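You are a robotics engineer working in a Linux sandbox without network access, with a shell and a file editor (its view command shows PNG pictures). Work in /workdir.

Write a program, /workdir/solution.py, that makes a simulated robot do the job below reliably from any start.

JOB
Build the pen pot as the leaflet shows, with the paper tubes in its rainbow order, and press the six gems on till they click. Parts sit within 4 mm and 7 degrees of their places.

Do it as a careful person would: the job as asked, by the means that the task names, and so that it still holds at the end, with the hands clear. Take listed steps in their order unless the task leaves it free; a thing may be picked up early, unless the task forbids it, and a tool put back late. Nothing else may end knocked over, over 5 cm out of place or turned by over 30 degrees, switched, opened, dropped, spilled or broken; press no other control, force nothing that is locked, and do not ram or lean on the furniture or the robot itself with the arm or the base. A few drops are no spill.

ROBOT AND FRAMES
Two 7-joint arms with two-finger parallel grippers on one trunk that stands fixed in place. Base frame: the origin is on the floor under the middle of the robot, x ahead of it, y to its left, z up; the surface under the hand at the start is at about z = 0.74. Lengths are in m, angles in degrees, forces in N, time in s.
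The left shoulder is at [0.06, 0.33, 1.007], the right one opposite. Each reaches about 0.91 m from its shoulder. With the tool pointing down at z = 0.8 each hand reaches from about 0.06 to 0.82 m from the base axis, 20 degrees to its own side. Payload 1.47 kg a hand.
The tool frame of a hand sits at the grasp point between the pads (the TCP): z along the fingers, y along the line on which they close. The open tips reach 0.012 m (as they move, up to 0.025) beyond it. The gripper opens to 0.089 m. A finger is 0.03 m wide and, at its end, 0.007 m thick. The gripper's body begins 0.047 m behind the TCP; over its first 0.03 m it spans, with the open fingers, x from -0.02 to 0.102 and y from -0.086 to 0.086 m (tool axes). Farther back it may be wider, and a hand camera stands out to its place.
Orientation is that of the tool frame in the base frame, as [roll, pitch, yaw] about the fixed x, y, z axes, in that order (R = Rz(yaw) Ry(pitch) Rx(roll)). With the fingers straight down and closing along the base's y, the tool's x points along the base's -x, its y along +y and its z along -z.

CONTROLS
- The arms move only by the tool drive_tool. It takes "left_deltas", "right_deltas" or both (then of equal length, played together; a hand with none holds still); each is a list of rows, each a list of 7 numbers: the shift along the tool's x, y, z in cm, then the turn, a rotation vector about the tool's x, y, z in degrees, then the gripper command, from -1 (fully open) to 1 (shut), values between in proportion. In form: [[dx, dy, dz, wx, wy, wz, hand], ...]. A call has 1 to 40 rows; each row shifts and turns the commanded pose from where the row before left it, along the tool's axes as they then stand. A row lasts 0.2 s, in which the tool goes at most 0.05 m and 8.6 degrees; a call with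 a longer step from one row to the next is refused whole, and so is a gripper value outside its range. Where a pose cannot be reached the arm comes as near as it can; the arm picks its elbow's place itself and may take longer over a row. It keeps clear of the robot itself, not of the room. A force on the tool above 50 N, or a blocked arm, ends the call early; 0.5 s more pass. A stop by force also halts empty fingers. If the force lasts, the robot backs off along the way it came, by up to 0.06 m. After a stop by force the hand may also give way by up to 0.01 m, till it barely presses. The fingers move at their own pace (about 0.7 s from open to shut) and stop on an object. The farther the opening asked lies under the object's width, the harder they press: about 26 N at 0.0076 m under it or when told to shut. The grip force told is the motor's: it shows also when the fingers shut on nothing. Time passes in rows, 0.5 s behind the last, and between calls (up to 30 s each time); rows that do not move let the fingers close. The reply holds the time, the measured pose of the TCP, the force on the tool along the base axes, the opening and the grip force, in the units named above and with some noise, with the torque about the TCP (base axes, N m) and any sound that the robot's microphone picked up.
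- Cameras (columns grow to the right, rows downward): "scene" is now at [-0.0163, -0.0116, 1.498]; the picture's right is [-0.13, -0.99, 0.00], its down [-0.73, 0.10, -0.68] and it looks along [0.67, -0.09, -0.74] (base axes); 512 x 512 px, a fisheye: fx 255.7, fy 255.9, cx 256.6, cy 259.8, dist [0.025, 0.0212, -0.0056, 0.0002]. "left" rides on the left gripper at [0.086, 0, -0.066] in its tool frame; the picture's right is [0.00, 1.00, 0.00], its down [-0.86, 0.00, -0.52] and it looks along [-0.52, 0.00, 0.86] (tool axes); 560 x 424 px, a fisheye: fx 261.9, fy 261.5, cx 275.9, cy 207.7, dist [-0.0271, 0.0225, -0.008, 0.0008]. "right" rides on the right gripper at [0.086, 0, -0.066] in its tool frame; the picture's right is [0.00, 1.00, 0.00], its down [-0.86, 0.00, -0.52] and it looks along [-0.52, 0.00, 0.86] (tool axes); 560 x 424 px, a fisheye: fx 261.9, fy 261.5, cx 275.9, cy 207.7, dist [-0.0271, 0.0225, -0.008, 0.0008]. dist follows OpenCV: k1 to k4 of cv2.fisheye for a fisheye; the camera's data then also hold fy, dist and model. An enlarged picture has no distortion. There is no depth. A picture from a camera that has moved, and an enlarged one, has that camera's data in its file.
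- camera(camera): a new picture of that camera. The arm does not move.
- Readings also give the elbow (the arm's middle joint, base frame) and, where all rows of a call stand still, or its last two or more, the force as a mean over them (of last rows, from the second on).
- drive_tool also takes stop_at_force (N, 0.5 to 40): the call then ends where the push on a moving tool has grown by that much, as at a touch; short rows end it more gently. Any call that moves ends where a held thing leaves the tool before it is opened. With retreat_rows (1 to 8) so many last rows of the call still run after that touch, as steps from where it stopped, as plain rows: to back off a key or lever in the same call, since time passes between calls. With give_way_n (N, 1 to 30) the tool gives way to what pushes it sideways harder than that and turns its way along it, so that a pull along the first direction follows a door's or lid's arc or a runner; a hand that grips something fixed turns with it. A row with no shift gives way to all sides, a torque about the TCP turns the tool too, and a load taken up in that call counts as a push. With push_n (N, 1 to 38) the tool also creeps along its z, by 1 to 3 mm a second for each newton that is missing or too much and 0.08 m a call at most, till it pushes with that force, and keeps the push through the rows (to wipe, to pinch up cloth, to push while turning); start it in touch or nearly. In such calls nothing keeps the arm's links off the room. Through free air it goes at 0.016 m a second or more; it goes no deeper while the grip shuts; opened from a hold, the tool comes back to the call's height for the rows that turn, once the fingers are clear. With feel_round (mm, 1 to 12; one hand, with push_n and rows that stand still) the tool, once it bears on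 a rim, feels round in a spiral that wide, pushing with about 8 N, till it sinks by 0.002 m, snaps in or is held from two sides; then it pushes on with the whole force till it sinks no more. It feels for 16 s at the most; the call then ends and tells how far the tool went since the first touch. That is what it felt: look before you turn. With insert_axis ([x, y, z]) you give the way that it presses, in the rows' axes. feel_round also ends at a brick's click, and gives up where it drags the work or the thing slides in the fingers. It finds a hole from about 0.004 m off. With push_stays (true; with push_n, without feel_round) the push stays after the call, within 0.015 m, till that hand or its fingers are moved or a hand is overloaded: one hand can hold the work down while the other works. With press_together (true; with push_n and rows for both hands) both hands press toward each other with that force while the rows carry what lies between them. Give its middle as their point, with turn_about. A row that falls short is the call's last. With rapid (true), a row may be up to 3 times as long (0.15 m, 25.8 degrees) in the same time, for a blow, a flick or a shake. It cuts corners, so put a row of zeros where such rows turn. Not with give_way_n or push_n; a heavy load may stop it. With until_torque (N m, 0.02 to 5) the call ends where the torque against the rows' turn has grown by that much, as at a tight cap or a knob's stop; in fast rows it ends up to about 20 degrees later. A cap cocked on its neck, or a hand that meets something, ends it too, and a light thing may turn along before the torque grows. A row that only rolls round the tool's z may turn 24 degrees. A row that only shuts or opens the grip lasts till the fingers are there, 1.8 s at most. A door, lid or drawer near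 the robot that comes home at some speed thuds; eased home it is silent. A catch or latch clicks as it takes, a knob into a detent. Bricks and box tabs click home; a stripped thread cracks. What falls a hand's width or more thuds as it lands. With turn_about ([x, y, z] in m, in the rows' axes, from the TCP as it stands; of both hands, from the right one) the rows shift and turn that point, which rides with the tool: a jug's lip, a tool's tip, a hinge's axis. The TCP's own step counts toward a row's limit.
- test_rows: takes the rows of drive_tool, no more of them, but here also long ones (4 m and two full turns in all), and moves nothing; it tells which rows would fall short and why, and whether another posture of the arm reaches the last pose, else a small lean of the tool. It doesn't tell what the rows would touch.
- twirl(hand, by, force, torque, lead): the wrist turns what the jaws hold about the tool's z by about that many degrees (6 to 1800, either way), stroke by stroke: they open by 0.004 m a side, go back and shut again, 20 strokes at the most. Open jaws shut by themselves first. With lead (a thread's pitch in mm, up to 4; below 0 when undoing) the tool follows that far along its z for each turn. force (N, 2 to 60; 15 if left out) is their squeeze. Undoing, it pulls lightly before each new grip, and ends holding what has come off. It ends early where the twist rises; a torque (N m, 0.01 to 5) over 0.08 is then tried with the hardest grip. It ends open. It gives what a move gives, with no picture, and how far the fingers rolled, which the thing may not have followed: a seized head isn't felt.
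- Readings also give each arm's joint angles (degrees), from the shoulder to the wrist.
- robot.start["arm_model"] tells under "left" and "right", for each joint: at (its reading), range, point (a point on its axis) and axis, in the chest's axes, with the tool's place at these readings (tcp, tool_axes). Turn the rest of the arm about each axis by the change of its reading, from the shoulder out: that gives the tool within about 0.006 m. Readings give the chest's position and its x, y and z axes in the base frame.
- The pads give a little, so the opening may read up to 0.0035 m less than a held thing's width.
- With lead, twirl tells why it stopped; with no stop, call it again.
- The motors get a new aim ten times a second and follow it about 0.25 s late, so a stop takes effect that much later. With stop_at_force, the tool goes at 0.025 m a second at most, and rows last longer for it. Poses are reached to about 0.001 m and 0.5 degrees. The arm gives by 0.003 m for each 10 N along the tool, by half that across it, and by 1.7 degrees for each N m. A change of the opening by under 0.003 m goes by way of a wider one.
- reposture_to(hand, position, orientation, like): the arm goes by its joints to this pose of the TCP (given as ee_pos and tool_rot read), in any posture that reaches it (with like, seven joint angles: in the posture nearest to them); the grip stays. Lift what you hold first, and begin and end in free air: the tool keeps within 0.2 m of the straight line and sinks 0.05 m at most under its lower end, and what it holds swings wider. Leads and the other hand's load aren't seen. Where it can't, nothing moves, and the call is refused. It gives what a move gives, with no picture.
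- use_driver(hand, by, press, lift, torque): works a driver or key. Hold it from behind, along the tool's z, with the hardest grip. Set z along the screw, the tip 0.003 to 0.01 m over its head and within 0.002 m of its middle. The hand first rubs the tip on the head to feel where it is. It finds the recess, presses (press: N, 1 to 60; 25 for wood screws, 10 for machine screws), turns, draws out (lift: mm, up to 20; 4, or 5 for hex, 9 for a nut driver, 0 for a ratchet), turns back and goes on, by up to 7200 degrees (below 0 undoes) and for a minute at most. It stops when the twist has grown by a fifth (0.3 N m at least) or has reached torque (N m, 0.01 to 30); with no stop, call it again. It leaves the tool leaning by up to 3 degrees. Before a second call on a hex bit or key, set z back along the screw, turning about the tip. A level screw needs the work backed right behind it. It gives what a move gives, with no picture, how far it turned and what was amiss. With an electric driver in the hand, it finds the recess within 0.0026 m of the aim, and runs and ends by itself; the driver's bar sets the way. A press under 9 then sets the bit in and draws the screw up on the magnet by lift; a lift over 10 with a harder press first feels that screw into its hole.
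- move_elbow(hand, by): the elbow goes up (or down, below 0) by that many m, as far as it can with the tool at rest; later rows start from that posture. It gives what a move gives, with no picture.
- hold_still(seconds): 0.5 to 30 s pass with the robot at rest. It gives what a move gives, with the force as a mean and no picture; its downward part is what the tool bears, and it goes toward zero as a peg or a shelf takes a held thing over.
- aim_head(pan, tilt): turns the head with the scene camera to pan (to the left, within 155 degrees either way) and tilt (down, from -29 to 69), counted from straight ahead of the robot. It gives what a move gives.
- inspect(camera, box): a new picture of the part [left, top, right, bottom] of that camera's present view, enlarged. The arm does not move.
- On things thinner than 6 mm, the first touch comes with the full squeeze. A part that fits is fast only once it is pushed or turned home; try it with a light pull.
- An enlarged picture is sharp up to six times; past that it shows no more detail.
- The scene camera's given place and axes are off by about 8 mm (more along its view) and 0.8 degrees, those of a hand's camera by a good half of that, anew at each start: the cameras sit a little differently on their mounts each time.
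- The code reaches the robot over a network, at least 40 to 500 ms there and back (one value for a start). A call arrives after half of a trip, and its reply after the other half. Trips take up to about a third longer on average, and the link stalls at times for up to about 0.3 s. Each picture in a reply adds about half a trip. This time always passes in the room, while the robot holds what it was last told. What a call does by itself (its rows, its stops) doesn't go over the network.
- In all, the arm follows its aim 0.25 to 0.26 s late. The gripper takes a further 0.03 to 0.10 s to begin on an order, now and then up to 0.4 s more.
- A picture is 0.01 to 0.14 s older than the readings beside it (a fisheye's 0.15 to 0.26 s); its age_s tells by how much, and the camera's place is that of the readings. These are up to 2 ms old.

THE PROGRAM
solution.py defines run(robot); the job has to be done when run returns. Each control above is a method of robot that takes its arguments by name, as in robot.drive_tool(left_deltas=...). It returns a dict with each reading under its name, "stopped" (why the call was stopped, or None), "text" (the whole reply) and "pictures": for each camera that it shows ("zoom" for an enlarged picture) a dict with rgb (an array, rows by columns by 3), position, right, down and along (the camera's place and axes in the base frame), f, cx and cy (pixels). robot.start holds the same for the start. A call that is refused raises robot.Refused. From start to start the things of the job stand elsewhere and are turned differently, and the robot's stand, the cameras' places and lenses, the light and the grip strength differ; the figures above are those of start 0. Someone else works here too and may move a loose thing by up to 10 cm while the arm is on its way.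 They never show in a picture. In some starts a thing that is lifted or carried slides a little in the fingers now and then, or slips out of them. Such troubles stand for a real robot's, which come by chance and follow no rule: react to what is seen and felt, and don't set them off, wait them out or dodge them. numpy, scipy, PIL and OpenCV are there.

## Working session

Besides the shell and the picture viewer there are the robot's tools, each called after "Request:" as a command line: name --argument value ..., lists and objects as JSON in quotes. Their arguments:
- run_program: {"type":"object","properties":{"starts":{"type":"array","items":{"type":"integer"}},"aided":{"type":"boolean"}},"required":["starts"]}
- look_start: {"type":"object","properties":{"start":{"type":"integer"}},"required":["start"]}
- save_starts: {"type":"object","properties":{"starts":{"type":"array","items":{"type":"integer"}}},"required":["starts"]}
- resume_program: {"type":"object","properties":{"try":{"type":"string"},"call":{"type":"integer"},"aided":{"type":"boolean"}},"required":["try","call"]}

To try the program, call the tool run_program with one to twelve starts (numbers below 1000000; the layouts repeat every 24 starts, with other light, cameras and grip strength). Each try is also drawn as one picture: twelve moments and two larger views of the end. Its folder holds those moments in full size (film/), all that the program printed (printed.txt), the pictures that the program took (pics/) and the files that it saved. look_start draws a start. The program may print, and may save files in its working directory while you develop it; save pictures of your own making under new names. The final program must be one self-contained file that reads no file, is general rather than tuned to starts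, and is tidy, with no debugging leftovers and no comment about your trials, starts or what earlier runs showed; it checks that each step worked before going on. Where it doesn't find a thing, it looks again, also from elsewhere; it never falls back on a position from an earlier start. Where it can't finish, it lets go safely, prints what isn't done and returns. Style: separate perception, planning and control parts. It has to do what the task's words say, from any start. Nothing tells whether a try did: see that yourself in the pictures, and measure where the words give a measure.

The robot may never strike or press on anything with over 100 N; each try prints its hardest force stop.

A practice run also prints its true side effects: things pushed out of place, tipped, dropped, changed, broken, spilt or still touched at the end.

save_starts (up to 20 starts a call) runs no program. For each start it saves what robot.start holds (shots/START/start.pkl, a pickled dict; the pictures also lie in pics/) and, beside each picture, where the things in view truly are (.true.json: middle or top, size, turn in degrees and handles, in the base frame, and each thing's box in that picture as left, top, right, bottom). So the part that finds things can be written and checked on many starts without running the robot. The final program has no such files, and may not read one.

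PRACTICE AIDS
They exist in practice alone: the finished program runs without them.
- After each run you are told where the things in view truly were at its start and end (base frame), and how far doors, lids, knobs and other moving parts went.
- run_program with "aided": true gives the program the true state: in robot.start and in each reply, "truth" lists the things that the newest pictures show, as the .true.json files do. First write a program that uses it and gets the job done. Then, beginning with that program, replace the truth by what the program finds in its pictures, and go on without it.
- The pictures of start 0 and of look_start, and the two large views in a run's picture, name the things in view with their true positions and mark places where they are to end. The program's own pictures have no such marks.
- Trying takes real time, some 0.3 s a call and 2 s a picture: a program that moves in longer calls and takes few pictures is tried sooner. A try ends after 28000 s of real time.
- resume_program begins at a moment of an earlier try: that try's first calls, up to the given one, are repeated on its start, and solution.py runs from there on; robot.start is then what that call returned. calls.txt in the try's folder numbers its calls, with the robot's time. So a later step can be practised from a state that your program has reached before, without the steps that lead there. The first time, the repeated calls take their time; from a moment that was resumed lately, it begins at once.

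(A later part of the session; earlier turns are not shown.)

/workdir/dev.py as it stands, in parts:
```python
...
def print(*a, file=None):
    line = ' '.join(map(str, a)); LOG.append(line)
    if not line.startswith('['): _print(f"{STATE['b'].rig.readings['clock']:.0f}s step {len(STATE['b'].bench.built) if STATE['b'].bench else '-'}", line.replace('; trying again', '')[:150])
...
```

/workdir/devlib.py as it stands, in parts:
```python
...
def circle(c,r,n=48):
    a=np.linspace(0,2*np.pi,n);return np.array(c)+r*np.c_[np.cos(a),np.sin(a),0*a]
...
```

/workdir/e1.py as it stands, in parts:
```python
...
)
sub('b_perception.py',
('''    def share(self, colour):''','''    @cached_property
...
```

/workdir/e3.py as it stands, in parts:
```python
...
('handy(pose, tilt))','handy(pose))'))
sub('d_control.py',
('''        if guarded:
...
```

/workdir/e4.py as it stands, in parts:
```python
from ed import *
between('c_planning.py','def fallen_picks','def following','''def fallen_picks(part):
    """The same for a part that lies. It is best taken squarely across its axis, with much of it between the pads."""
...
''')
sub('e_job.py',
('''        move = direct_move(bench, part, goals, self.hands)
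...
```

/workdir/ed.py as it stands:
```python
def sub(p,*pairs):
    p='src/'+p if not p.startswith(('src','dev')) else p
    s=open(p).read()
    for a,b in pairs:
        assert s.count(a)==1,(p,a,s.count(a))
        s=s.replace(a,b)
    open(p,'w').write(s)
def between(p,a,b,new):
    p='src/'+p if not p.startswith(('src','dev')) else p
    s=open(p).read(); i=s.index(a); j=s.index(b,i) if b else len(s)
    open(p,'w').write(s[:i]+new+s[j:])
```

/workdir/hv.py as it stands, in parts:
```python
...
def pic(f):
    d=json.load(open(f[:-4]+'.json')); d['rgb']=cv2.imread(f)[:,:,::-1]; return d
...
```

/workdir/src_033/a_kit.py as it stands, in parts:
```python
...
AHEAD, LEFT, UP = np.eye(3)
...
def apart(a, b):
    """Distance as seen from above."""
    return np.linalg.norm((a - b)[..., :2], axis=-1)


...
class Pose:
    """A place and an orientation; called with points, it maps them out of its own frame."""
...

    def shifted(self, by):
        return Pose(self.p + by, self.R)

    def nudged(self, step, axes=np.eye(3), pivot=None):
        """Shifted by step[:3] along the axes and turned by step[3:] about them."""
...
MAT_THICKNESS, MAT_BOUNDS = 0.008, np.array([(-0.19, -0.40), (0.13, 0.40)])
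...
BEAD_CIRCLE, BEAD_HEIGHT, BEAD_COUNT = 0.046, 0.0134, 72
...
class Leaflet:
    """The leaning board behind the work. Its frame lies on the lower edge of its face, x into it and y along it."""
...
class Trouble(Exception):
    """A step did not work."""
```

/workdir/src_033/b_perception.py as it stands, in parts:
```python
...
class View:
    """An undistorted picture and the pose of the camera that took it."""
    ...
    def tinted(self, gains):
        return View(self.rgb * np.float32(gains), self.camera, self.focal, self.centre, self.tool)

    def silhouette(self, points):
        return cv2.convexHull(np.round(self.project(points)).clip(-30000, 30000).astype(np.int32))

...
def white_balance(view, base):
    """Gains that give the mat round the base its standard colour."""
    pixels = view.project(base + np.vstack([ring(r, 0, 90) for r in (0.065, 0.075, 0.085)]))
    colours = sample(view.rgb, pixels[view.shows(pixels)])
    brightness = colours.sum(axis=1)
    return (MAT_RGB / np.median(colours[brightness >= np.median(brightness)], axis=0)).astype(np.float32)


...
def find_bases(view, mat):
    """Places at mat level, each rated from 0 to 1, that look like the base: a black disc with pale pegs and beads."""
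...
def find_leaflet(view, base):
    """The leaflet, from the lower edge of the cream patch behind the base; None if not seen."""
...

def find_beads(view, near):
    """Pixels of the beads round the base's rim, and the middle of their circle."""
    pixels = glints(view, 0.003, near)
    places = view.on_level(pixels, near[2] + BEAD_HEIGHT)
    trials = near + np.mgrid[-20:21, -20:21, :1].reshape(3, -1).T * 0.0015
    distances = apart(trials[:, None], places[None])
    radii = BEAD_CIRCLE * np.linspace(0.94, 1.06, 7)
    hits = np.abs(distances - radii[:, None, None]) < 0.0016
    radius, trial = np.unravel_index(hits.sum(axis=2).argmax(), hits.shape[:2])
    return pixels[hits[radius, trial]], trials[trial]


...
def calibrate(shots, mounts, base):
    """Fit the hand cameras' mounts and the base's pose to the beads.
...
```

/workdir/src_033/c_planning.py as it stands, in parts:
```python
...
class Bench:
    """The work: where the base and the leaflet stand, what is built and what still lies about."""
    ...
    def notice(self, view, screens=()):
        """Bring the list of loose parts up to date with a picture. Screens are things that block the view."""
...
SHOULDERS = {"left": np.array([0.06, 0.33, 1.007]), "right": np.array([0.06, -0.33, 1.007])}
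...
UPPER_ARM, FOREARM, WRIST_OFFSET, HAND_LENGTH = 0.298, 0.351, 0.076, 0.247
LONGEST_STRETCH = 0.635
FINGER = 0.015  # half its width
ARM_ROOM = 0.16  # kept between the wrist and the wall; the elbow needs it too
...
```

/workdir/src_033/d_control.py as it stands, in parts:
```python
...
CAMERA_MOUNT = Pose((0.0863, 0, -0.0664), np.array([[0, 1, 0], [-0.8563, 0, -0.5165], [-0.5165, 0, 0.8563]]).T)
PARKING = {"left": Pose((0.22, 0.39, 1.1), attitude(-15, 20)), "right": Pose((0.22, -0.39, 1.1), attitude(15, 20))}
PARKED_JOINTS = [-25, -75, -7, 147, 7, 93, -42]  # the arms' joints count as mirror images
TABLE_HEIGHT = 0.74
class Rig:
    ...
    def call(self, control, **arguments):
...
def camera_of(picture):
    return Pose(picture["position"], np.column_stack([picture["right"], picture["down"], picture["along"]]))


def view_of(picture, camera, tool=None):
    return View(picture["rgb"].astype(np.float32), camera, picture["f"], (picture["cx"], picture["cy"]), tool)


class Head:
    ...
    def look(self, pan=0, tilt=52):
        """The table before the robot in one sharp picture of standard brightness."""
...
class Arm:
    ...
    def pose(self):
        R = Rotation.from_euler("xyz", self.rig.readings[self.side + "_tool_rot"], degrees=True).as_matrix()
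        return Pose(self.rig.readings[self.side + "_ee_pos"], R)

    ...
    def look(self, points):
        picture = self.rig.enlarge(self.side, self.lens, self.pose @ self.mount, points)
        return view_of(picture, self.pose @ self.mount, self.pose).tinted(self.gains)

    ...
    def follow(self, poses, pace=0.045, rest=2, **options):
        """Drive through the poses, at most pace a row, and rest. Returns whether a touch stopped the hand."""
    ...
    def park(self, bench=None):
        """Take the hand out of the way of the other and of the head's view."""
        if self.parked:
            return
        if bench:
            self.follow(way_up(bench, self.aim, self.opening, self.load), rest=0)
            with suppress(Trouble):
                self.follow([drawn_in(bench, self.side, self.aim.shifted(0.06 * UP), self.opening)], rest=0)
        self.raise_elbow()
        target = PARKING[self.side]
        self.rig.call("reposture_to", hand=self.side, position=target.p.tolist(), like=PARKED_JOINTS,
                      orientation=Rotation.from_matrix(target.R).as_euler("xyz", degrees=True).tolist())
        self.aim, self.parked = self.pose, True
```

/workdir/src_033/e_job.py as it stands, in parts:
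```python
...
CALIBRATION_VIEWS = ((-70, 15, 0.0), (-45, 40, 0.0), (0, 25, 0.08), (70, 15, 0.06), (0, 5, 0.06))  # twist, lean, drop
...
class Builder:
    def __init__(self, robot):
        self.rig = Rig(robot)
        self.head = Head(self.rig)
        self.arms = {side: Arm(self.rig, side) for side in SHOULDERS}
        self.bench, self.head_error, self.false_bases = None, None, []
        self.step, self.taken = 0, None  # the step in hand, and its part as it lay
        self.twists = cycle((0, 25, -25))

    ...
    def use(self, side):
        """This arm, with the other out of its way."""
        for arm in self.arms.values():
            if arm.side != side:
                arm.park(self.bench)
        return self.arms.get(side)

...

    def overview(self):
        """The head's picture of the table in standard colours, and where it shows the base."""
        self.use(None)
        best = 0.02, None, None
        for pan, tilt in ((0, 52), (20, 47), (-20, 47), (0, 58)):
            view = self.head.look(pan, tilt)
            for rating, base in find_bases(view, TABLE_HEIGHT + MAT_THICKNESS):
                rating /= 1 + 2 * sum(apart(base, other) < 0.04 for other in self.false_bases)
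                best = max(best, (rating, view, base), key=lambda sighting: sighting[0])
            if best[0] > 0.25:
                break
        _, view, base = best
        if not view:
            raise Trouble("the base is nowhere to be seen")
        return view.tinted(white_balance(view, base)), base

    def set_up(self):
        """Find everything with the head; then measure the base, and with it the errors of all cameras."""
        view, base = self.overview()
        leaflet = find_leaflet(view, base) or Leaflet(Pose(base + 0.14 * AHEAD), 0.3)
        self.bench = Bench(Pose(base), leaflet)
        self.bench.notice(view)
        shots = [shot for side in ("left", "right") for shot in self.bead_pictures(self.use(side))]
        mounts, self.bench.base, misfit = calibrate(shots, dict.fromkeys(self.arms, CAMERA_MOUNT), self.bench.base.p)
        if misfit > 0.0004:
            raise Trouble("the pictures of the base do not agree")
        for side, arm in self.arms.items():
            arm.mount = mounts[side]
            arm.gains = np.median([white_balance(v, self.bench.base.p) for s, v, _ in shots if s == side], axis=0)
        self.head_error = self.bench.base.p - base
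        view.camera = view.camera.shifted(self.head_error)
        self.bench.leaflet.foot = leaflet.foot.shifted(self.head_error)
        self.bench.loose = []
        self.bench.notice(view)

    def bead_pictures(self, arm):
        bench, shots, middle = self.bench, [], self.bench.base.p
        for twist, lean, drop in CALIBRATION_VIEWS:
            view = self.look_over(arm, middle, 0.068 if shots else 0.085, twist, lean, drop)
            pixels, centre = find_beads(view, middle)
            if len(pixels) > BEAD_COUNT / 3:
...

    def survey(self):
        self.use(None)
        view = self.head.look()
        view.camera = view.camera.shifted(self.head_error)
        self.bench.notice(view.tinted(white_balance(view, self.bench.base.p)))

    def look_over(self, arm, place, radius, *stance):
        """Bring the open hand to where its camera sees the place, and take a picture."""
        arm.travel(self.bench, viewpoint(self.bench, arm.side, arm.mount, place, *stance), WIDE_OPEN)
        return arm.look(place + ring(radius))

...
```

```bash
cd /workdir && python - <<'E'
from ed import *
between('e_job.py','    def overview(self):','    def survey(self):','''    def overview(self):
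        """The head's picture of the table in standard colours, and where it shows the base."""
        self.use(None)
        best = 0.05, None, None
        for pan, tilt in ((0, 52), (20, 47), (-20, 47), (0, 58)):
            view = self.head.look(pan, tilt)
            for rating, base in find_bases(view, TABLE_HEIGHT + MAT_THICKNESS):
                if all(apart(base, shoulder) < REACH for shoulder in SHOULDERS.values()):
                    rating /= 1 + any(apart(base, other) < 0.04 for other in self.bases_tried)
                    best = max(best, (rating, view, base), key=lambda sighting: sighting[0])
            if best[0] > 0.25:
                break
        _, view, base = best
        if not view:
            raise Trouble("the base is nowhere to be seen")
        self.bases_tried.append(base)
        return view.tinted(white_balance(view, base)), base

    def lay_out(self, view, sighted, base):
        """Begin the bench with the head's picture, shifted so that the base that it shows comes to this pose."""
        view = view.shifted(base.p - sighted)
        self.bench = Bench(base, find_leaflet(view, base.p) or Leaflet(Pose(base.p + 0.14 * AHEAD), 0.3))
        self.bench.notice(view)

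    def set_up(self):
        """Find everything with the head; then measure the base, and with it the errors of all cameras."""
        view, sighted = self.overview()
        self.lay_out(view, sighted, Pose(sighted))
        from_above = self.look_over(self.use("left"), sighted, 0.12, *CALIBRATION_VIEWS[0])
        self.lay_out(view, sighted, Pose(find_beads(from_above, sighted, 0.07)[1]))
        shots = [shot for side in ("left", "right") for shot in self.bead_pictures(self.use(side))]
        mounts, base, misfit = calibrate(shots, dict.fromkeys(self.arms, CAMERA_MOUNT), self.bench.base.p)
        if misfit > 0.0004:
            raise Trouble("the pictures of the base do not agree")
        for side, arm in self.arms.items():
            arm.mount = mounts[side]
            arm.gains = np.median([white_balance(v, base.p) for s, v, _ in shots if s == side], axis=0)
        self.lay_out(view, sighted, base)
        self.head_error = base.p - sighted

    def bead_pictures(self, arm):
        shots, middle = [], self.bench.base.p
        for stance in CALIBRATION_VIEWS:
            view = self.look_over(arm, middle, 0.068 if shots else 0.085, *stance)
            pixels, centre = find_beads(view, middle)
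            if len(pixels) > BEAD_COUNT / 3:
                shots.append((arm.side, view, pixels))
                middle = centre
        if len(shots) < 3:
            raise Trouble(f"the {arm.side} hand's camera does not show the base well")
        return shots

''')
sub('e_job.py',('self.bench, self.head_error, self.false_bases = None, None, []','self.bench, self.head_error, self.bases_tried = None, None, []'),
('''        view = self.head.look()
        view.camera = view.camera.shifted(self.head_error)
''','''        view = self.head.look().shifted(self.head_error)
'''))
sub('b_perception.py',('''    def silhouette(self, points):''','''    def shifted(self, by):
        return View(self.rgb, self.camera.shifted(by), self.focal, self.centre, self.tool)

    def silhouette(self, points):'''),
('''def find_beads(view, near):
    """Pixels of the beads round the base's rim, and the middle of their circle."""''','''def find_beads(view, near, within=0.03):
    """Pixels of the beads round the base's rim, and the middle of their circle."""'''),
('trials = near + np.mgrid[-20:21, -20:21, :1].reshape(3, -1).T * 0.0015','trials = near + np.mgrid[-within:within:0.0015, -within:within:0.0015, :1].reshape(3, -1).T'))
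sub('c_planning.py',('LONGEST_STRETCH = 0.635\n','LONGEST_STRETCH, REACH = 0.635, 0.91  # from the shoulder to the wrist, and to the TCP\n'))
sub('d_control.py',('''        target = PARKING[self.side]
        self.rig.call("reposture_to", hand=self.side, position=target.p.tolist(), like=PARKED_JOINTS,
                      orientation=Rotation.from_matrix(target.R).as_euler("xyz", degrees=True).tolist())
        self.aim, self.parked = self.pose, True
''','''        target = PARKING[self.side]
        try:
            self.rig.call("reposture_to", hand=self.side, position=target.p.tolist(), like=PARKED_JOINTS,
                          orientation=Rotation.from_matrix(target.R).as_euler("xyz", degrees=True).tolist())
        except Trouble:  # the next try starts from nearer by
            self.follow([self.aim.shifted((target.p - self.aim.p) / 2)])
            raise
        self.aim, self.parked = self.pose, True
'''))
E
./build.sh dev.py; cat > q4.py <<'E'
from hv import *
r='033_start121'
for n in (12,54):
    p=pic(f'runs/{r}/pics/{n:03d}_zoom.png'); v=view_of(p,camera_of(p))
    t=time.time(); px,c=find_beads(v,np.array([.687,-.05,.748]),0.07); print(len(px),c*1000,time.time()-t)
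E
python q4.py; ./fl.sh 033_start125 600 860 "STEP|took|plan|again|>>|fallen" | cut -c1-200 | head -50
```

```text
72 [648.5 -51.  748. ] 0.16298985481262207
72 [650. -51. 748.] 0.09879779815673828
[605 #315] plan 0.1s picks 218 right cost 2.8 tool tilt 24 twist 73 direct
[613 #319] took right twist 73 lean 24 open 0.0145 direct
[626 #325] >> ['heard: snap', ' 14 (right hand): touch
[630 #329] STEP 17 gem foot[511 -170 748] top[511 -170 760] tilt 0.0 sc 1.00
[649 #334] plan 0.0s picks 390 left cost 0.9 tool tilt 6 twist 3 direct
[658 #338] took left twist 3 lean 6 open 0.0142 direct
[673 #346] >> ['heard: snap', ' 13 (left hand): touch
[682 #353] STEP 18 gem foot[530 -223 748] top[530 -223 760] tilt 0.0 sc 1.00
[696 #358] plan 0.1s picks 303 right cost 2.3 tool tilt 12 twist 62 direct
[706 #363] took right twist 62 lean 12 open 0.0142 direct
[723 #372] >> ['heard: snap', ' 15 (right hand): touch
[731 #379] STEP 19 gem foot[690 -29.3 748] top[690 -29.3 760] tilt 0.0 sc 0.93
[743 #384] plan 0.0s picks 13 left cost 11.1 tool tilt 48 twist 76 direct
reposture_to was refused: it found no way there; nothing moved
[770 #404] STEP 19 gem foot[690 -27.1 748] top[690 -27.1 760] tilt 0.0 sc 0.59
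[777 #406] plan 0.1s picks 13 left cost 13.2 tool tilt 48 twist 60 direct
[809 #421] v107 fallen x2 gem foot[690 -28.9 747] top[690 -28.8 759] tilt 0.4 sc 0.90 d_top[0.5 -0.4 -0.8] 
[809 #421] plan 0.0s picks 12 left cost 13.3 tool tilt 48 twist 76 direct
[830 #429] took left twist 76 lean 48 open 0.014 direct
[843 #436] >> ['heard: snap', ' 15 (left hand): touch
```

Request:
run_program --starts '[121,144,146,147,148,149,150,151,152,153,154,155]'

```text
start 121: the program ran to its end; ended at 837 s after 429 calls; force stops 0; side effects: none; picture: runs/034_start121/film.png
truly, at the start (base frame, m): paper tube middle [0.64, 0.15, 0.795], turned -90.0 degrees; paper tube middle [0.64, -0.195, 0.795], turned -90.0 degrees; paper tube middle [0.71, 0.085, 0.795], turned -90.0 degrees; paper tube middle [0.71, -0.26, 0.795], turned -90.0 degrees; paper tube middle [0.71, 0.215, 0.795], turned -90.0 degrees; paper tube middle [0.64, -0.325, 0.795], turned -90.0 degrees; paper tube middle [0.71, -0.195, 0.795], turned -90.0 degrees; paper tube middle [0.71, 0.15, 0.795], turned -90.0 degrees; paper tube middle [0.64, -0.26, 0.795], turned -90.0 degrees; paper tube middle [0.64, 0.085, 0.795], turned -90.0 degrees; paper tube middle [0.71, -0.325, 0.795], turned -90.0 degrees; paper tube middle [0.64, 0.215, 0.795], turned -90.0 degrees; card liner middle [0.658, 0.299, 0.795], turned 9.0 degrees; stud collar middle [0.51, 0.224, 0.76], turned -80.0 degrees; press-on gem middle [0.547, 0.005, 0.754], turned -35.0 degrees; press-on gem middle [0.538, -0.027, 0.754], turned -94.0 degrees
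truly, at the end (base frame, m): paper tube middle [0.645, -0.025, 0.807], turned -100.0 degrees; paper tube middle [0.66, -0.081, 0.807], turned -75.0 degrees; paper tube middle [0.619, -0.04, 0.807], turned -95.0 degrees; paper tube middle [0.675, -0.055, 0.807], turned -58.0 degrees; paper tube middle [0.619, -0.07, 0.807], turned -104.0 degrees; paper tube middle [0.66, -0.029, 0.807], turned -86.0 degrees; paper tube middle [0.646, -0.085, 0.807], turned -86.0 degrees; paper tube middle [0.63, -0.029, 0.808], turned -89.0 degrees; paper tube middle [0.671, -0.07, 0.807], turned -90.0 degrees; paper tube middle [0.615, -0.055, 0.807], turned -107.0 degrees; paper tube middle [0.671, -0.04, 0.807], turned -89.0 degrees; paper tube middle [0.63, -0.081, 0.808], turned -100.0 degrees; card liner middle [0.645, -0.056, 0.807], turned 12.0 degrees; stud collar middle [0.646, -0.054, 0.856], turned -30.0 degrees; press-on gem middle [0.646, -0.023, 0.869], turned -125.0 degrees; press-on gem middle [0.618, -0.07, 0.869], turned -94.0 degrees
837s step 20 The pen pot is built.

start 144: the program ran to its end; ended at 774 s after 426 calls; force stops 0; side effects: none; picture: runs/034_start144/film.png
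truly, at the start (base frame, m): paper tube middle [0.69, 0.1, 0.795], turned -90.0 degrees; paper tube middle [0.69, -0.245, 0.795], turned -90.0 degrees; paper tube middle [0.76, 0.035, 0.795], turned -90.0 degrees; paper tube middle [0.76, -0.31, 0.795], turned -90.0 degrees; paper tube middle [0.76, 0.165, 0.795], turned -90.0 degrees; paper tube middle [0.69, -0.375, 0.795], turned -90.0 degrees; paper tube middle [0.76, -0.245, 0.795], turned -90.0 degrees; paper tube middle [0.76, 0.1, 0.795], turned -90.0 degrees; paper tube middle [0.69, -0.31, 0.795], turned -90.0 degrees; paper tube middle [0.69, 0.035, 0.795], turned -90.0 degrees; paper tube middle [0.76, -0.375, 0.795], turned -90.0 degrees; paper tube middle [0.69, 0.165, 0.795], turned -90.0 degrees; card liner middle [0.676, 0.254, 0.795], turned -178.0 degrees; stud collar middle [0.793, 0.245, 0.76], turned -180.0 degrees; press-on gem middle [0.649, -0.369, 0.754], turned -109.0 degrees; press-on gem middle [0.568, -0.419, 0.754], turned -146.0 degrees
truly, at the end (base frame, m): paper tube middle [0.695, -0.075, 0.807], turned -56.0 degrees; paper tube middle [0.71, -0.131, 0.807], turned -78.0 degrees; paper tube middle [0.669, -0.09, 0.807], turned -107.0 degrees; paper tube middle [0.725, -0.105, 0.807], turned -107.0 degrees; paper tube middle [0.669, -0.12, 0.808], turned -88.0 degrees; paper tube middle [0.71, -0.079, 0.807], turned -98.0 degrees; paper tube middle [0.695, -0.135, 0.807], turned -57.0 degrees; paper tube middle [0.68, -0.079, 0.807], turned -78.0 degrees; paper tube middle [0.721, -0.12, 0.807], turned -108.0 degrees; paper tube middle [0.665, -0.105, 0.808], turned -57.0 degrees; paper tube middle [0.721, -0.09, 0.807], turned -106.0 degrees; paper tube middle [0.68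, -0.131, 0.808], turned -58.0 degrees; card liner middle [0.693, -0.106, 0.807], turned -168.0 degrees; stud collar middle [0.695, -0.105, 0.856], turned 149.0 degrees; press-on gem middle [0.722, -0.121, 0.869], turned -124.0 degrees; press-on gem middle [0.696, -0.073, 0.869], turned 154.0 degrees
774s step 20 The pen pot is built.

start 146: the program ran to its end; ended at 883 s after 509 calls; force stops 0; side effects: none; picture: runs/034_start146/film.png
truly, at the start (base frame, m): paper tube middle [0.64, 0.15, 0.795], turned -90.0 degrees; paper tube middle [0.64, -0.195, 0.795], turned -90.0 degrees; paper tube middle [0.71, 0.085, 0.795], turned -90.0 degrees; paper tube middle [0.71, -0.26, 0.795], turned -90.0 degrees; paper tube middle [0.71, 0.215, 0.795], turned -90.0 degrees; paper tube middle [0.64, -0.325, 0.795], turned -90.0 degrees; paper tube middle [0.71, -0.195, 0.795], turned -90.0 degrees; paper tube middle [0.71, 0.15, 0.795], turned -90.0 degrees; paper tube middle [0.64, -0.26, 0.795], turned -90.0 degrees; paper tube middle [0.64, 0.085, 0.795], turned -90.0 degrees; paper tube middle [0.71, -0.325, 0.795], turned -90.0 degrees; paper tube middle [0.64, 0.215, 0.795], turned -90.0 degrees; card liner middle [0.469, -0.036, 0.795], turned -66.0 degrees; stud collar middle [0.47, 0.124, 0.76], turned 5.0 degrees; press-on gem middle [0.661, -0.377, 0.754], turned -53.0 degrees; press-on gem middle [0.533, 0.009, 0.754], turned 80.0 degrees
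truly, at the end (base frame, m): paper tube middle [0.644, -0.025, 0.807], turned -95.0 degrees; paper tube middle [0.659, -0.081, 0.807], turned -89.0 degrees; paper tube middle [0.618, -0.039, 0.807], turned -93.0 degrees; paper tube middle [0.674, -0.055, 0.807], turned -85.0 degrees; paper tube middle [0.618, -0.069, 0.807], turned -59.0 degrees; paper tube middle [0.659, -0.029, 0.807], turned -93.0 degrees; paper tube middle [0.643, -0.085, 0.807], turned -89.0 degrees; paper tube middle [0.629, -0.029, 0.807], turned -99.0 degrees; paper tube middle [0.67, -0.07, 0.807], turned -73.0 degrees; paper tube middle [0.614, -0.054, 0.807], turned -105.0 degrees; paper tube middle [0.67, -0.04, 0.807], turned -87.0 degrees; paper tube middle [0.629, -0.081, 0.808], turned -98.0 degrees; card liner middle [0.645, -0.053, 0.807], turned -78.0 degrees; stud collar middle [0.645, -0.055, 0.856], turned -32.0 degrees; press-on gem middle [0.644, -0.086, 0.869], turned 94.0 degrees; press-on gem middle [0.618, -0.038, 0.869], turned 61.0 degrees
44s step 0 reposture_to was refused: it found no way there; nothing moved
406s step 10 the blue tube slipped out of the fingers
883s step 20 The pen pot is built.

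start 147: the program ran to its end; ended at 760 s after 412 calls; force stops 0; side effects: none; picture: runs/034_start147/film.png
truly, at the start (base frame, m): paper tube middle [0.69, 0.25, 0.795], turned -90.0 degrees; paper tube middle [0.69, -0.095, 0.795], turned -90.0 degrees; paper tube middle [0.76, 0.185, 0.795], turned -90.0 degrees; paper tube middle [0.76, -0.16, 0.795], turned -90.0 degrees; paper tube middle [0.76, 0.315, 0.795], turned -90.0 degrees; paper tube middle [0.69, -0.225, 0.795], turned -90.0 degrees; paper tube middle [0.76, -0.095, 0.795], turned -90.0 degrees; paper tube middle [0.76, 0.25, 0.795], turned -90.0 degrees; paper tube middle [0.69, -0.16, 0.795], turned -90.0 degrees; paper tube middle [0.69, 0.185, 0.795], turned -90.0 degrees; paper tube middle [0.76, -0.225, 0.795], turned -90.0 degrees; paper tube middle [0.69, 0.315, 0.795], turned -90.0 degrees; card liner middle [0.57, 0.264, 0.795], turned -126.0 degrees; stud collar middle [0.531, 0.058, 0.76], turned 126.0 degrees; press-on gem middle [0.491, -0.277, 0.746], turned 162.0 degrees; press-on gem middle [0.713, -0.307, 0.754], turned 41.0 degrees
truly, at the end (base frame, m): paper tube middle [0.695, 0.075, 0.807], turned -98.0 degrees; paper tube middle [0.71, 0.02, 0.807], turned -76.0 degrees; paper tube middle [0.721, 0.03, 0.807], turned -87.0 degrees; paper tube middle [0.665, 0.045, 0.808], turned -89.0 degrees; paper tube middle [0.721, 0.061, 0.808], turned -96.0 degrees; paper tube middle [0.68, 0.02, 0.807], turned -93.0 degrees; paper tube middle [0.695, 0.015, 0.807], turned -86.0 degrees; paper tube middle [0.68, 0.071, 0.807], turned -72.0 degrees; paper tube middle [0.669, 0.06, 0.807], turned -93.0 degrees; paper tube middle [0.725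, 0.046, 0.807], turned -102.0 degrees; paper tube middle [0.669, 0.03, 0.807], turned -86.0 degrees; paper tube middle [0.71, 0.071, 0.807], turned -106.0 degrees; card liner middle [0.695, 0.045, 0.807], turned -124.0 degrees; stud collar middle [0.696, 0.046, 0.856], turned 90.0 degrees; press-on gem middle [0.669, 0.03, 0.869], turned 149.0 degrees; press-on gem middle [0.696, 0.077, 0.869], turned 26.0 degrees
760s step 20 The pen pot is built.

start 148: the program ran to its end; ended at 770 s after 434 calls; force stops 0; side effects: none; picture: runs/034_start148/film.png
truly, at the start (base frame, m): paper tube middle [0.69, 0.2, 0.795], turned -90.0 degrees; paper tube middle [0.69, -0.145, 0.795], turned -90.0 degrees; paper tube middle [0.76, 0.135, 0.795], turned -90.0 degrees; paper tube middle [0.76, -0.21, 0.795], turned -90.0 degrees; paper tube middle [0.76, 0.265, 0.795], turned -90.0 degrees; paper tube middle [0.69, -0.275, 0.795], turned -90.0 degrees; paper tube middle [0.76, -0.145, 0.795], turned -90.0 degrees; paper tube middle [0.76, 0.2, 0.795], turned -90.0 degrees; paper tube middle [0.69, -0.21, 0.795], turned -90.0 degrees; paper tube middle [0.69, 0.135, 0.795], turned -90.0 degrees; paper tube middle [0.76, -0.275, 0.795], turned -90.0 degrees; paper tube middle [0.69, 0.265, 0.795], turned -90.0 degrees; card liner middle [0.513, -0.094, 0.795], turned 124.0 degrees; stud collar middle [0.536, 0.309, 0.76], turned 121.0 degrees; press-on gem middle [0.678, -0.176, 0.754], turned -19.0 degrees; press-on gem middle [0.713, 0.076, 0.754], turned -27.0 degrees
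truly, at the end (base frame, m): paper tube middle [0.694, 0.025, 0.807], turned -108.0 degrees; paper tube middle [0.709, -0.03, 0.807], turned -93.0 degrees; paper tube middle [0.668, 0.01, 0.807], turned -93.0 degrees; paper tube middle [0.724, -0.005, 0.807], turned -74.0 degrees; paper tube middle [0.72, 0.01, 0.807], turned -106.0 degrees; paper tube middle [0.679, -0.031, 0.807], turned -59.0 degrees; paper tube middle [0.694, -0.035, 0.807], turned -108.0 degrees; paper tube middle [0.679, 0.021, 0.808], turned -110.0 degrees; paper tube middle [0.72, -0.019, 0.807], turned -71.0 degrees; paper tube middle [0.664, -0.005, 0.807], turned -87.0 degrees; paper tube middle [0.669, -0.02, 0.807], turned -108.0 degrees; paper tube middle [0.709, 0.021, 0.807], turned -105.0 degrees; card liner middle [0.695, -0.006, 0.807], turned 79.0 degrees; stud collar middle [0.695, -0.006, 0.856], turned 151.0 degrees; press-on gem middle [0.722, 0.01, 0.869], turned -34.0 degrees; press-on gem middle [0.668, 0.01, 0.869], turned 78.0 degrees
770s step 20 The pen pot is built.

start 149: the program ran to its end; ended at 764 s after 421 calls; force stops 0; side effects: none; picture: runs/034_start149/film.png
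truly, at the start (base frame, m): paper tube middle [0.69, 0.25, 0.795], turned -90.0 degrees; paper tube middle [0.69, -0.095, 0.795], turned -90.0 degrees; paper tube middle [0.76, 0.185, 0.795], turned -90.0 degrees; paper tube middle [0.76, -0.16, 0.795], turned -90.0 degrees; paper tube middle [0.76, 0.315, 0.795], turned -90.0 degrees; paper tube middle [0.69, -0.225, 0.795], turned -90.0 degrees; paper tube middle [0.76, -0.095, 0.795], turned -90.0 degrees; paper tube middle [0.76, 0.25, 0.795], turned -90.0 degrees; paper tube middle [0.69, -0.16, 0.795], turned -90.0 degrees; paper tube middle [0.69, 0.185, 0.795], turned -90.0 degrees; paper tube middle [0.76, -0.225, 0.795], turned -90.0 degrees; paper tube middle [0.69, 0.315, 0.795], turned -90.0 degrees; card liner middle [0.635, 0.193, 0.795], turned 99.0 degrees; stud collar middle [0.551, 0.107, 0.76], turned 5.0 degrees; press-on gem middle [0.69, -0.029, 0.754], turned 125.0 degrees; press-on gem middle [0.512, -0.171, 0.754], turned 154.0 degrees
truly, at the end (base frame, m): paper tube middle [0.696, 0.075, 0.807], turned -93.0 degrees; paper tube middle [0.71, 0.019, 0.807], turned -87.0 degrees; paper tube middle [0.721, 0.03, 0.807], turned -72.0 degrees; paper tube middle [0.665, 0.046, 0.807], turned -57.0 degrees; paper tube middle [0.721, 0.06, 0.807], turned -87.0 degrees; paper tube middle [0.68, 0.019, 0.808], turned -76.0 degrees; paper tube middle [0.695, 0.015, 0.807], turned -88.0 degrees; paper tube middle [0.681, 0.071, 0.807], turned -75.0 degrees; paper tube middle [0.669, 0.061, 0.807], turned -72.0 degrees; paper tube middle [0.725, 0.045, 0.807], turned -128.0 degrees; paper tube middle [0.669, 0.031, 0.808], turned -93.0 degrees; paper tube middle [0.711, 0.071, 0.807],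 turned -80.0 degrees; card liner middle [0.695, 0.047, 0.807], turned 97.0 degrees; stud collar middle [0.696, 0.046, 0.856], turned -29.0 degrees; press-on gem middle [0.669, 0.029, 0.869], turned 109.0 degrees; press-on gem middle [0.723, 0.03, 0.869], turned -132.0 degrees
764s step 20 The pen pot is built.

start 150: the program ran to its end; ended at 699 s after 402 calls; force stops 0; side effects: none; picture: runs/034_start150/film.png
truly, at the start (base frame, m): paper tube middle [0.59, 0.25, 0.795], turned -90.0 degrees; paper tube middle [0.59, -0.095, 0.795], turned -90.0 degrees; paper tube middle [0.66, 0.185, 0.795], turned -90.0 degrees; paper tube middle [0.66, -0.16, 0.795], turned -90.0 degrees; paper tube middle [0.66, 0.315, 0.795], turned -90.0 degrees; paper tube middle [0.59, -0.225, 0.795], turned -90.0 degrees; paper tube middle [0.66, -0.095, 0.795], turned -90.0 degrees; paper tube middle [0.66, 0.25, 0.795], turned -90.0 degrees; paper tube middle [0.59, -0.16, 0.795], turned -90.0 degrees; paper tube middle [0.59, 0.185, 0.795], turned -90.0 degrees; paper tube middle [0.66, -0.225, 0.795], turned -90.0 degrees; paper tube middle [0.59, 0.315, 0.795], turned -90.0 degrees; card liner middle [0.539, 0.409, 0.795], turned 161.0 degrees; stud collar middle [0.751, 0.33, 0.757], turned -91.0 degrees; press-on gem middle [0.672, 0.042, 0.754], turned 64.0 degrees; press-on gem middle [0.529, 0.154, 0.754], turned 92.0 degrees
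truly, at the end (base frame, m): paper tube middle [0.595, 0.015, 0.807], turned -105.0 degrees; paper tube middle [0.61, 0.019, 0.807], turned -94.0 degrees; paper tube middle [0.621, 0.03, 0.807], turned -108.0 degrees; paper tube middle [0.565, 0.045, 0.807], turned -82.0 degrees; paper tube middle [0.58, 0.019, 0.807], turned -94.0 degrees; paper tube middle [0.595, 0.075, 0.807], turned -82.0 degrees; paper tube middle [0.58, 0.071, 0.807], turned -90.0 degrees; paper tube middle [0.569, 0.06, 0.807], turned -76.0 degrees; paper tube middle [0.625, 0.045, 0.807], turned -107.0 degrees; paper tube middle [0.569, 0.03, 0.807], turned -86.0 degrees; paper tube middle [0.61, 0.071, 0.807], turned -97.0 degrees; card liner middle [0.595, 0.045, 0.807], turned 160.0 degrees; stud collar middle [0.595, 0.044, 0.856], turned -89.0 degrees; press-on gem middle [0.622, 0.028, 0.869], turned 139.0 degrees; press-on gem middle [0.622, 0.06, 0.869], turned 16.0 degrees; press-on gem middle [0.567, 0.028, 0.869], turned -6.0 degrees
699s step 20 The pen pot is built.

start 151: the program ran to its end; ended at 775 s after 426 calls; force stops 0; side effects: none; picture: runs/034_start151/film.png
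truly, at the start (base frame, m): paper tube middle [0.54, 0.15, 0.795], turned -90.0 degrees; paper tube middle [0.54, -0.195, 0.795], turned -90.0 degrees; paper tube middle [0.61, 0.085, 0.795], turned -90.0 degrees; paper tube middle [0.61, -0.26, 0.795], turned -90.0 degrees; paper tube middle [0.61, 0.215, 0.795], turned -90.0 degrees; paper tube middle [0.54, -0.325, 0.795], turned -90.0 degrees; paper tube middle [0.61, -0.195, 0.795], turned -90.0 degrees; paper tube middle [0.61, 0.15, 0.795], turned -90.0 degrees; paper tube middle [0.54, -0.26, 0.795], turned -90.0 degrees; paper tube middle [0.54, 0.085, 0.795], turned -90.0 degrees; paper tube middle [0.61, -0.325, 0.795], turned -90.0 degrees; paper tube middle [0.54, 0.215, 0.795], turned -90.0 degrees; card liner middle [0.444, 0.142, 0.795], turned 66.0 degrees; stud collar middle [0.456, 0.271, 0.76], turned -19.0 degrees; press-on gem middle [0.328, -0.124, 0.746], turned 115.0 degrees; press-on gem middle [0.527, -0.144, 0.754], turned -84.0 degrees
truly, at the end (base frame, m): paper tube middle [0.545, -0.085, 0.807], turned -93.0 degrees; paper tube middle [0.56, -0.081, 0.807], turned -79.0 degrees; paper tube middle [0.519, -0.04, 0.807], turned -98.0 degrees; paper tube middle [0.515, -0.055, 0.807], turned -93.0 degrees; paper tube middle [0.519, -0.07, 0.807], turned -101.0 degrees; paper tube middle [0.56, -0.029, 0.807], turned -76.0 degrees; paper tube middle [0.545, -0.025, 0.807], turned -82.0 degrees; paper tube middle [0.53, -0.029, 0.807], turned -106.0 degrees; paper tube middle [0.571, -0.07, 0.808], turned -93.0 degrees; paper tube middle [0.575, -0.055, 0.807], turned -79.0 degrees; paper tube middle [0.571, -0.04, 0.807], turned -89.0 degrees; paper tube middle [0.53, -0.081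, 0.807], turned -97.0 degrees; card liner middle [0.545, -0.055, 0.807], turned 68.0 degrees; stud collar middle [0.544, -0.055, 0.856], turned -32.0 degrees; press-on gem middle [0.545, -0.024, 0.869], turned 83.0 degrees; press-on gem middle [0.517, -0.039, 0.869], turned 20.0 degrees
774s step 20 The pen pot is built.

start 152: the program ran to its end; ended at 1965 s after 863 calls; force stops 0; side effects: none; picture: runs/034_start152/film.png
truly, at the start (base frame, m): paper tube middle [0.54, 0.25, 0.795], turned -90.0 degrees; paper tube middle [0.54, -0.095, 0.795], turned -90.0 degrees; paper tube middle [0.61, 0.185, 0.795], turned -90.0 degrees; paper tube middle [0.61, -0.16, 0.795], turned -90.0 degrees; paper tube middle [0.61, 0.315, 0.795], turned -90.0 degrees; paper tube middle [0.54, -0.225, 0.795], turned -90.0 degrees; paper tube middle [0.61, -0.095, 0.795], turned -90.0 degrees; paper tube middle [0.61, 0.25, 0.795], turned -90.0 degrees; paper tube middle [0.54, -0.16, 0.795], turned -90.0 degrees; paper tube middle [0.54, 0.185, 0.795], turned -90.0 degrees; paper tube middle [0.61, -0.225, 0.795], turned -90.0 degrees; paper tube middle [0.54, 0.315, 0.795], turned -90.0 degrees; card liner middle [0.439, 0.292, 0.795], turned 124.0 degrees; stud collar middle [0.395, -0.011, 0.76], turned 37.0 degrees; press-on gem middle [0.579, -0.177, 0.754], turned -140.0 degrees; press-on gem middle [0.644, -0.026, 0.754], turned 19.0 degrees
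truly, at the end (base frame, m): paper tube middle [0.545, 0.075, 0.807], turned -108.0 degrees; paper tube middle [0.56, 0.019, 0.807], turned -75.0 degrees; paper tube middle [0.519, 0.06, 0.807], turned -110.0 degrees; paper tube middle [0.575, 0.045, 0.807], turned -95.0 degrees; paper tube middle [0.519, 0.03, 0.807], turned -84.0 degrees; paper tube middle [0.56, 0.071, 0.807], turned -76.0 degrees; paper tube middle [0.545, 0.015, 0.807], turned -72.0 degrees; paper tube middle [0.53, 0.071, 0.807], turned -95.0 degrees; paper tube middle [0.571, 0.03, 0.807], turned -92.0 degrees; paper tube middle [0.515, 0.045, 0.807], turned -100.0 degrees; paper tube middle [0.571, 0.06, 0.807], turned -72.0 degrees; paper tube middle [0.53, 0.019, 0.807], turned 158.0 degrees; card liner middle [0.544, 0.046, 0.807], turned 106.0 degrees; stud collar middle [0.545, 0.044, 0.856], turned 31.0 degrees; press-on gem middle [0.572, 0.06, 0.869], turned -67.0 degrees; press-on gem middle [0.572, 0.029, 0.869], turned 5.0 degrees
498s step 11 the purple tube slipped out of the fingers
1092s step 19 there is no room to take the gem
1168s step 19 there is no room to take the gem
1243s step 19 there is no room to take the gem
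1320s step 19 there is no room to take the gem
1399s step 19 there is no room to take the gem
1474s step 19 there is no room to take the gem
1550s step 19 there is no room to take the gem
1627s step 19 there is no room to take the gem
1705s step 19 there is no room to take the gem
1781s step 19 there is no room to take the gem
1859s step 19 there is no room to take the gem
1934s step 19 there is no room to take the gem
1962s step 19 Not done: gem

start 153: the program ran to its end; ended at 996 s after 492 calls; force stops 0; side effects: none; picture: runs/034_start153/film.png
truly, at the start (base frame, m): paper tube middle [0.69, 0.25, 0.795], turned -90.0 degrees; paper tube middle [0.69, -0.095, 0.795], turned -90.0 degrees; paper tube middle [0.76, 0.185, 0.795], turned -90.0 degrees; paper tube middle [0.76, -0.16, 0.795], turned -90.0 degrees; paper tube middle [0.76, 0.315, 0.795], turned -90.0 degrees; paper tube middle [0.69, -0.225, 0.795], turned -90.0 degrees; paper tube middle [0.76, -0.095, 0.795], turned -90.0 degrees; paper tube middle [0.76, 0.25, 0.795], turned -90.0 degrees; paper tube middle [0.69, -0.16, 0.795], turned -90.0 degrees; paper tube middle [0.69, 0.185, 0.795], turned -90.0 degrees; paper tube middle [0.76, -0.225, 0.795], turned -90.0 degrees; paper tube middle [0.69, 0.315, 0.795], turned -90.0 degrees; card liner middle [0.542, 0.171, 0.795], turned -99.0 degrees; stud collar middle [0.713, 0.4, 0.76], turned 89.0 degrees; press-on gem middle [0.548, -0.029, 0.754], turned 103.0 degrees; press-on gem middle [0.602, -0.206, 0.754], turned -158.0 degrees
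truly, at the end (base frame, m): paper tube middle [0.696, 0.015, 0.807], turned -106.0 degrees; paper tube middle [0.68, 0.071, 0.807], turned -73.0 degrees; paper tube middle [0.721, 0.031, 0.807], turned -109.0 degrees; paper tube middle [0.666, 0.045, 0.807], turned -74.0 degrees; paper tube middle [0.721, 0.06, 0.807], turned -110.0 degrees; paper tube middle [0.681, 0.019, 0.807], turned -74.0 degrees; paper tube middle [0.711, 0.019, 0.807], turned -109.0 degrees; paper tube middle [0.669, 0.06, 0.807], turned -68.0 degrees; paper tube middle [0.725, 0.045, 0.807], turned -109.0 degrees; paper tube middle [0.669, 0.03, 0.807], turned -70.0 degrees; paper tube middle [0.71, 0.071, 0.807], turned -106.0 degrees; card liner middle [0.695, 0.045, 0.807], turned -98.0 degrees; stud collar middle [0.695, 0.045, 0.856], turned 93.0 degrees; press-on gem middle [0.697, 0.013, 0.869], turned 105.0 degrees; press-on gem middle [0.723, 0.03, 0.869], turned 156.0 degrees; press-on gem middle [0.667, 0.059, 0.869], turned -166.0 degrees
405s step 8 the yellow tube slipped out of the fingers
874s step 18 the gem slipped out of the fingers
996s step 20 The pen pot is built.

start 154: the program ran to its end; ended at 765 s after 420 calls; force stops 0; side effects: none; picture: runs/034_start154/film.png
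truly, at the start (base frame, m): paper tube middle [0.54, 0.1, 0.795], turned -90.0 degrees; paper tube middle [0.54, -0.245, 0.795], turned -90.0 degrees; paper tube middle [0.61, 0.035, 0.795], turned -90.0 degrees; paper tube middle [0.61, -0.31, 0.795], turned -90.0 degrees; paper tube middle [0.61, 0.165, 0.795], turned -90.0 degrees; paper tube middle [0.54, -0.375, 0.795], turned -90.0 degrees; paper tube middle [0.61, -0.245, 0.795], turned -90.0 degrees; paper tube middle [0.61, 0.1, 0.795], turned -90.0 degrees; paper tube middle [0.54, -0.31, 0.795], turned -90.0 degrees; paper tube middle [0.54, 0.035, 0.795], turned -90.0 degrees; paper tube middle [0.61, -0.375, 0.795], turned -90.0 degrees; paper tube middle [0.54, 0.165, 0.795], turned -90.0 degrees; card liner middle [0.42, -0.025, 0.795], turned -40.0 degrees; stud collar middle [0.474, 0.103, 0.76], turned -94.0 degrees; press-on gem middle [0.437, -0.278, 0.754], turned 71.0 degrees; press-on gem middle [0.411, -0.466, 0.754], turned 39.0 degrees
truly, at the end (base frame, m): paper tube middle [0.546, -0.075, 0.807], turned -75.0 degrees; paper tube middle [0.56, -0.131, 0.807], turned -83.0 degrees; paper tube middle [0.571, -0.12, 0.807], turned -89.0 degrees; paper tube middle [0.515, -0.105, 0.807], turned -105.0 degrees; paper tube middle [0.52, -0.12, 0.808], turned -107.0 degrees; paper tube middle [0.561, -0.079, 0.807], turned -85.0 degrees; paper tube middle [0.545, -0.135, 0.807], turned -92.0 degrees; paper tube middle [0.531, -0.079, 0.807], turned -109.0 degrees; paper tube middle [0.519, -0.09, 0.807], turned -75.0 degrees; paper tube middle [0.576, -0.105, 0.807], turned -92.0 degrees; paper tube middle [0.572, -0.09, 0.807], turned -95.0 degrees; paper tube middle [0.53, -0.131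, 0.807], turned -105.0 degrees; card liner middle [0.544, -0.105, 0.807], turned -39.0 degrees; stud collar middle [0.545, -0.105, 0.856], turned -91.0 degrees; press-on gem middle [0.572, -0.09, 0.869], turned -27.0 degrees; press-on gem middle [0.546, -0.074, 0.869], turned 25.0 degrees
765s step 20 The pen pot is built.

start 155: the program ran to its end; ended at 1066 s after 528 calls; force stops 0; side effects: none; picture: runs/034_start155/film.png
truly, at the start (base frame, m): paper tube middle [0.59, 0.2, 0.795], turned -90.0 degrees; paper tube middle [0.59, -0.145, 0.795], turned -90.0 degrees; paper tube middle [0.66, 0.135, 0.795], turned -90.0 degrees; paper tube middle [0.66, -0.21, 0.795], turned -90.0 degrees; paper tube middle [0.66, 0.265, 0.795], turned -90.0 degrees; paper tube middle [0.59, -0.275, 0.795], turned -90.0 degrees; paper tube middle [0.66, -0.145, 0.795], turned -90.0 degrees; paper tube middle [0.66, 0.2, 0.795], turned -90.0 degrees; paper tube middle [0.59, -0.21, 0.795], turned -90.0 degrees; paper tube middle [0.59, 0.135, 0.795], turned -90.0 degrees; paper tube middle [0.66, -0.275, 0.795], turned -90.0 degrees; paper tube middle [0.59, 0.265, 0.795], turned -90.0 degrees; card liner middle [0.692, -0.04, 0.795], turned -175.0 degrees; stud collar middle [0.439, 0.127, 0.76], turned 174.0 degrees; press-on gem middle [0.692, 0.08, 0.754], turned -144.0 degrees; press-on gem middle [0.616, -0.078, 0.754], turned -179.0 degrees
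truly, at the end (base frame, m): paper tube middle [0.595, 0.025, 0.808], turned -88.0 degrees; paper tube middle [0.61, -0.031, 0.807], turned -92.0 degrees; paper tube middle [0.569, 0.01, 0.807], turned -105.0 degrees; paper tube middle [0.625, -0.005, 0.807], turned -85.0 degrees; paper tube middle [0.569, -0.02, 0.807], turned -87.0 degrees; paper tube middle [0.61, 0.021, 0.807], turned -74.0 degrees; paper tube middle [0.595, -0.035, 0.807], turned -85.0 degrees; paper tube middle [0.58, 0.021, 0.807], turned -88.0 degrees; paper tube middle [0.621, -0.019, 0.807], turned -78.0 degrees; paper tube middle [0.565, -0.005, 0.807], turned -104.0 degrees; paper tube middle [0.621, 0.01, 0.807], turned -77.0 degrees; paper tube middle [0.58, -0.031, 0.807], turned -93.0 degrees; card liner middle [0.596, -0.006, 0.807], turned -144.0 degrees; stud collar middle [0.595, -0.005, 0.856], turned 152.0 degrees; press-on gem middle [0.596, -0.037, 0.869], turned -142.0 degrees; press-on gem middle [0.567, 0.009, 0.869], turned 166.0 degrees
802s step 18 the fingers did not close on the gem as they should
1066s step 20 The pen pot is built.
```

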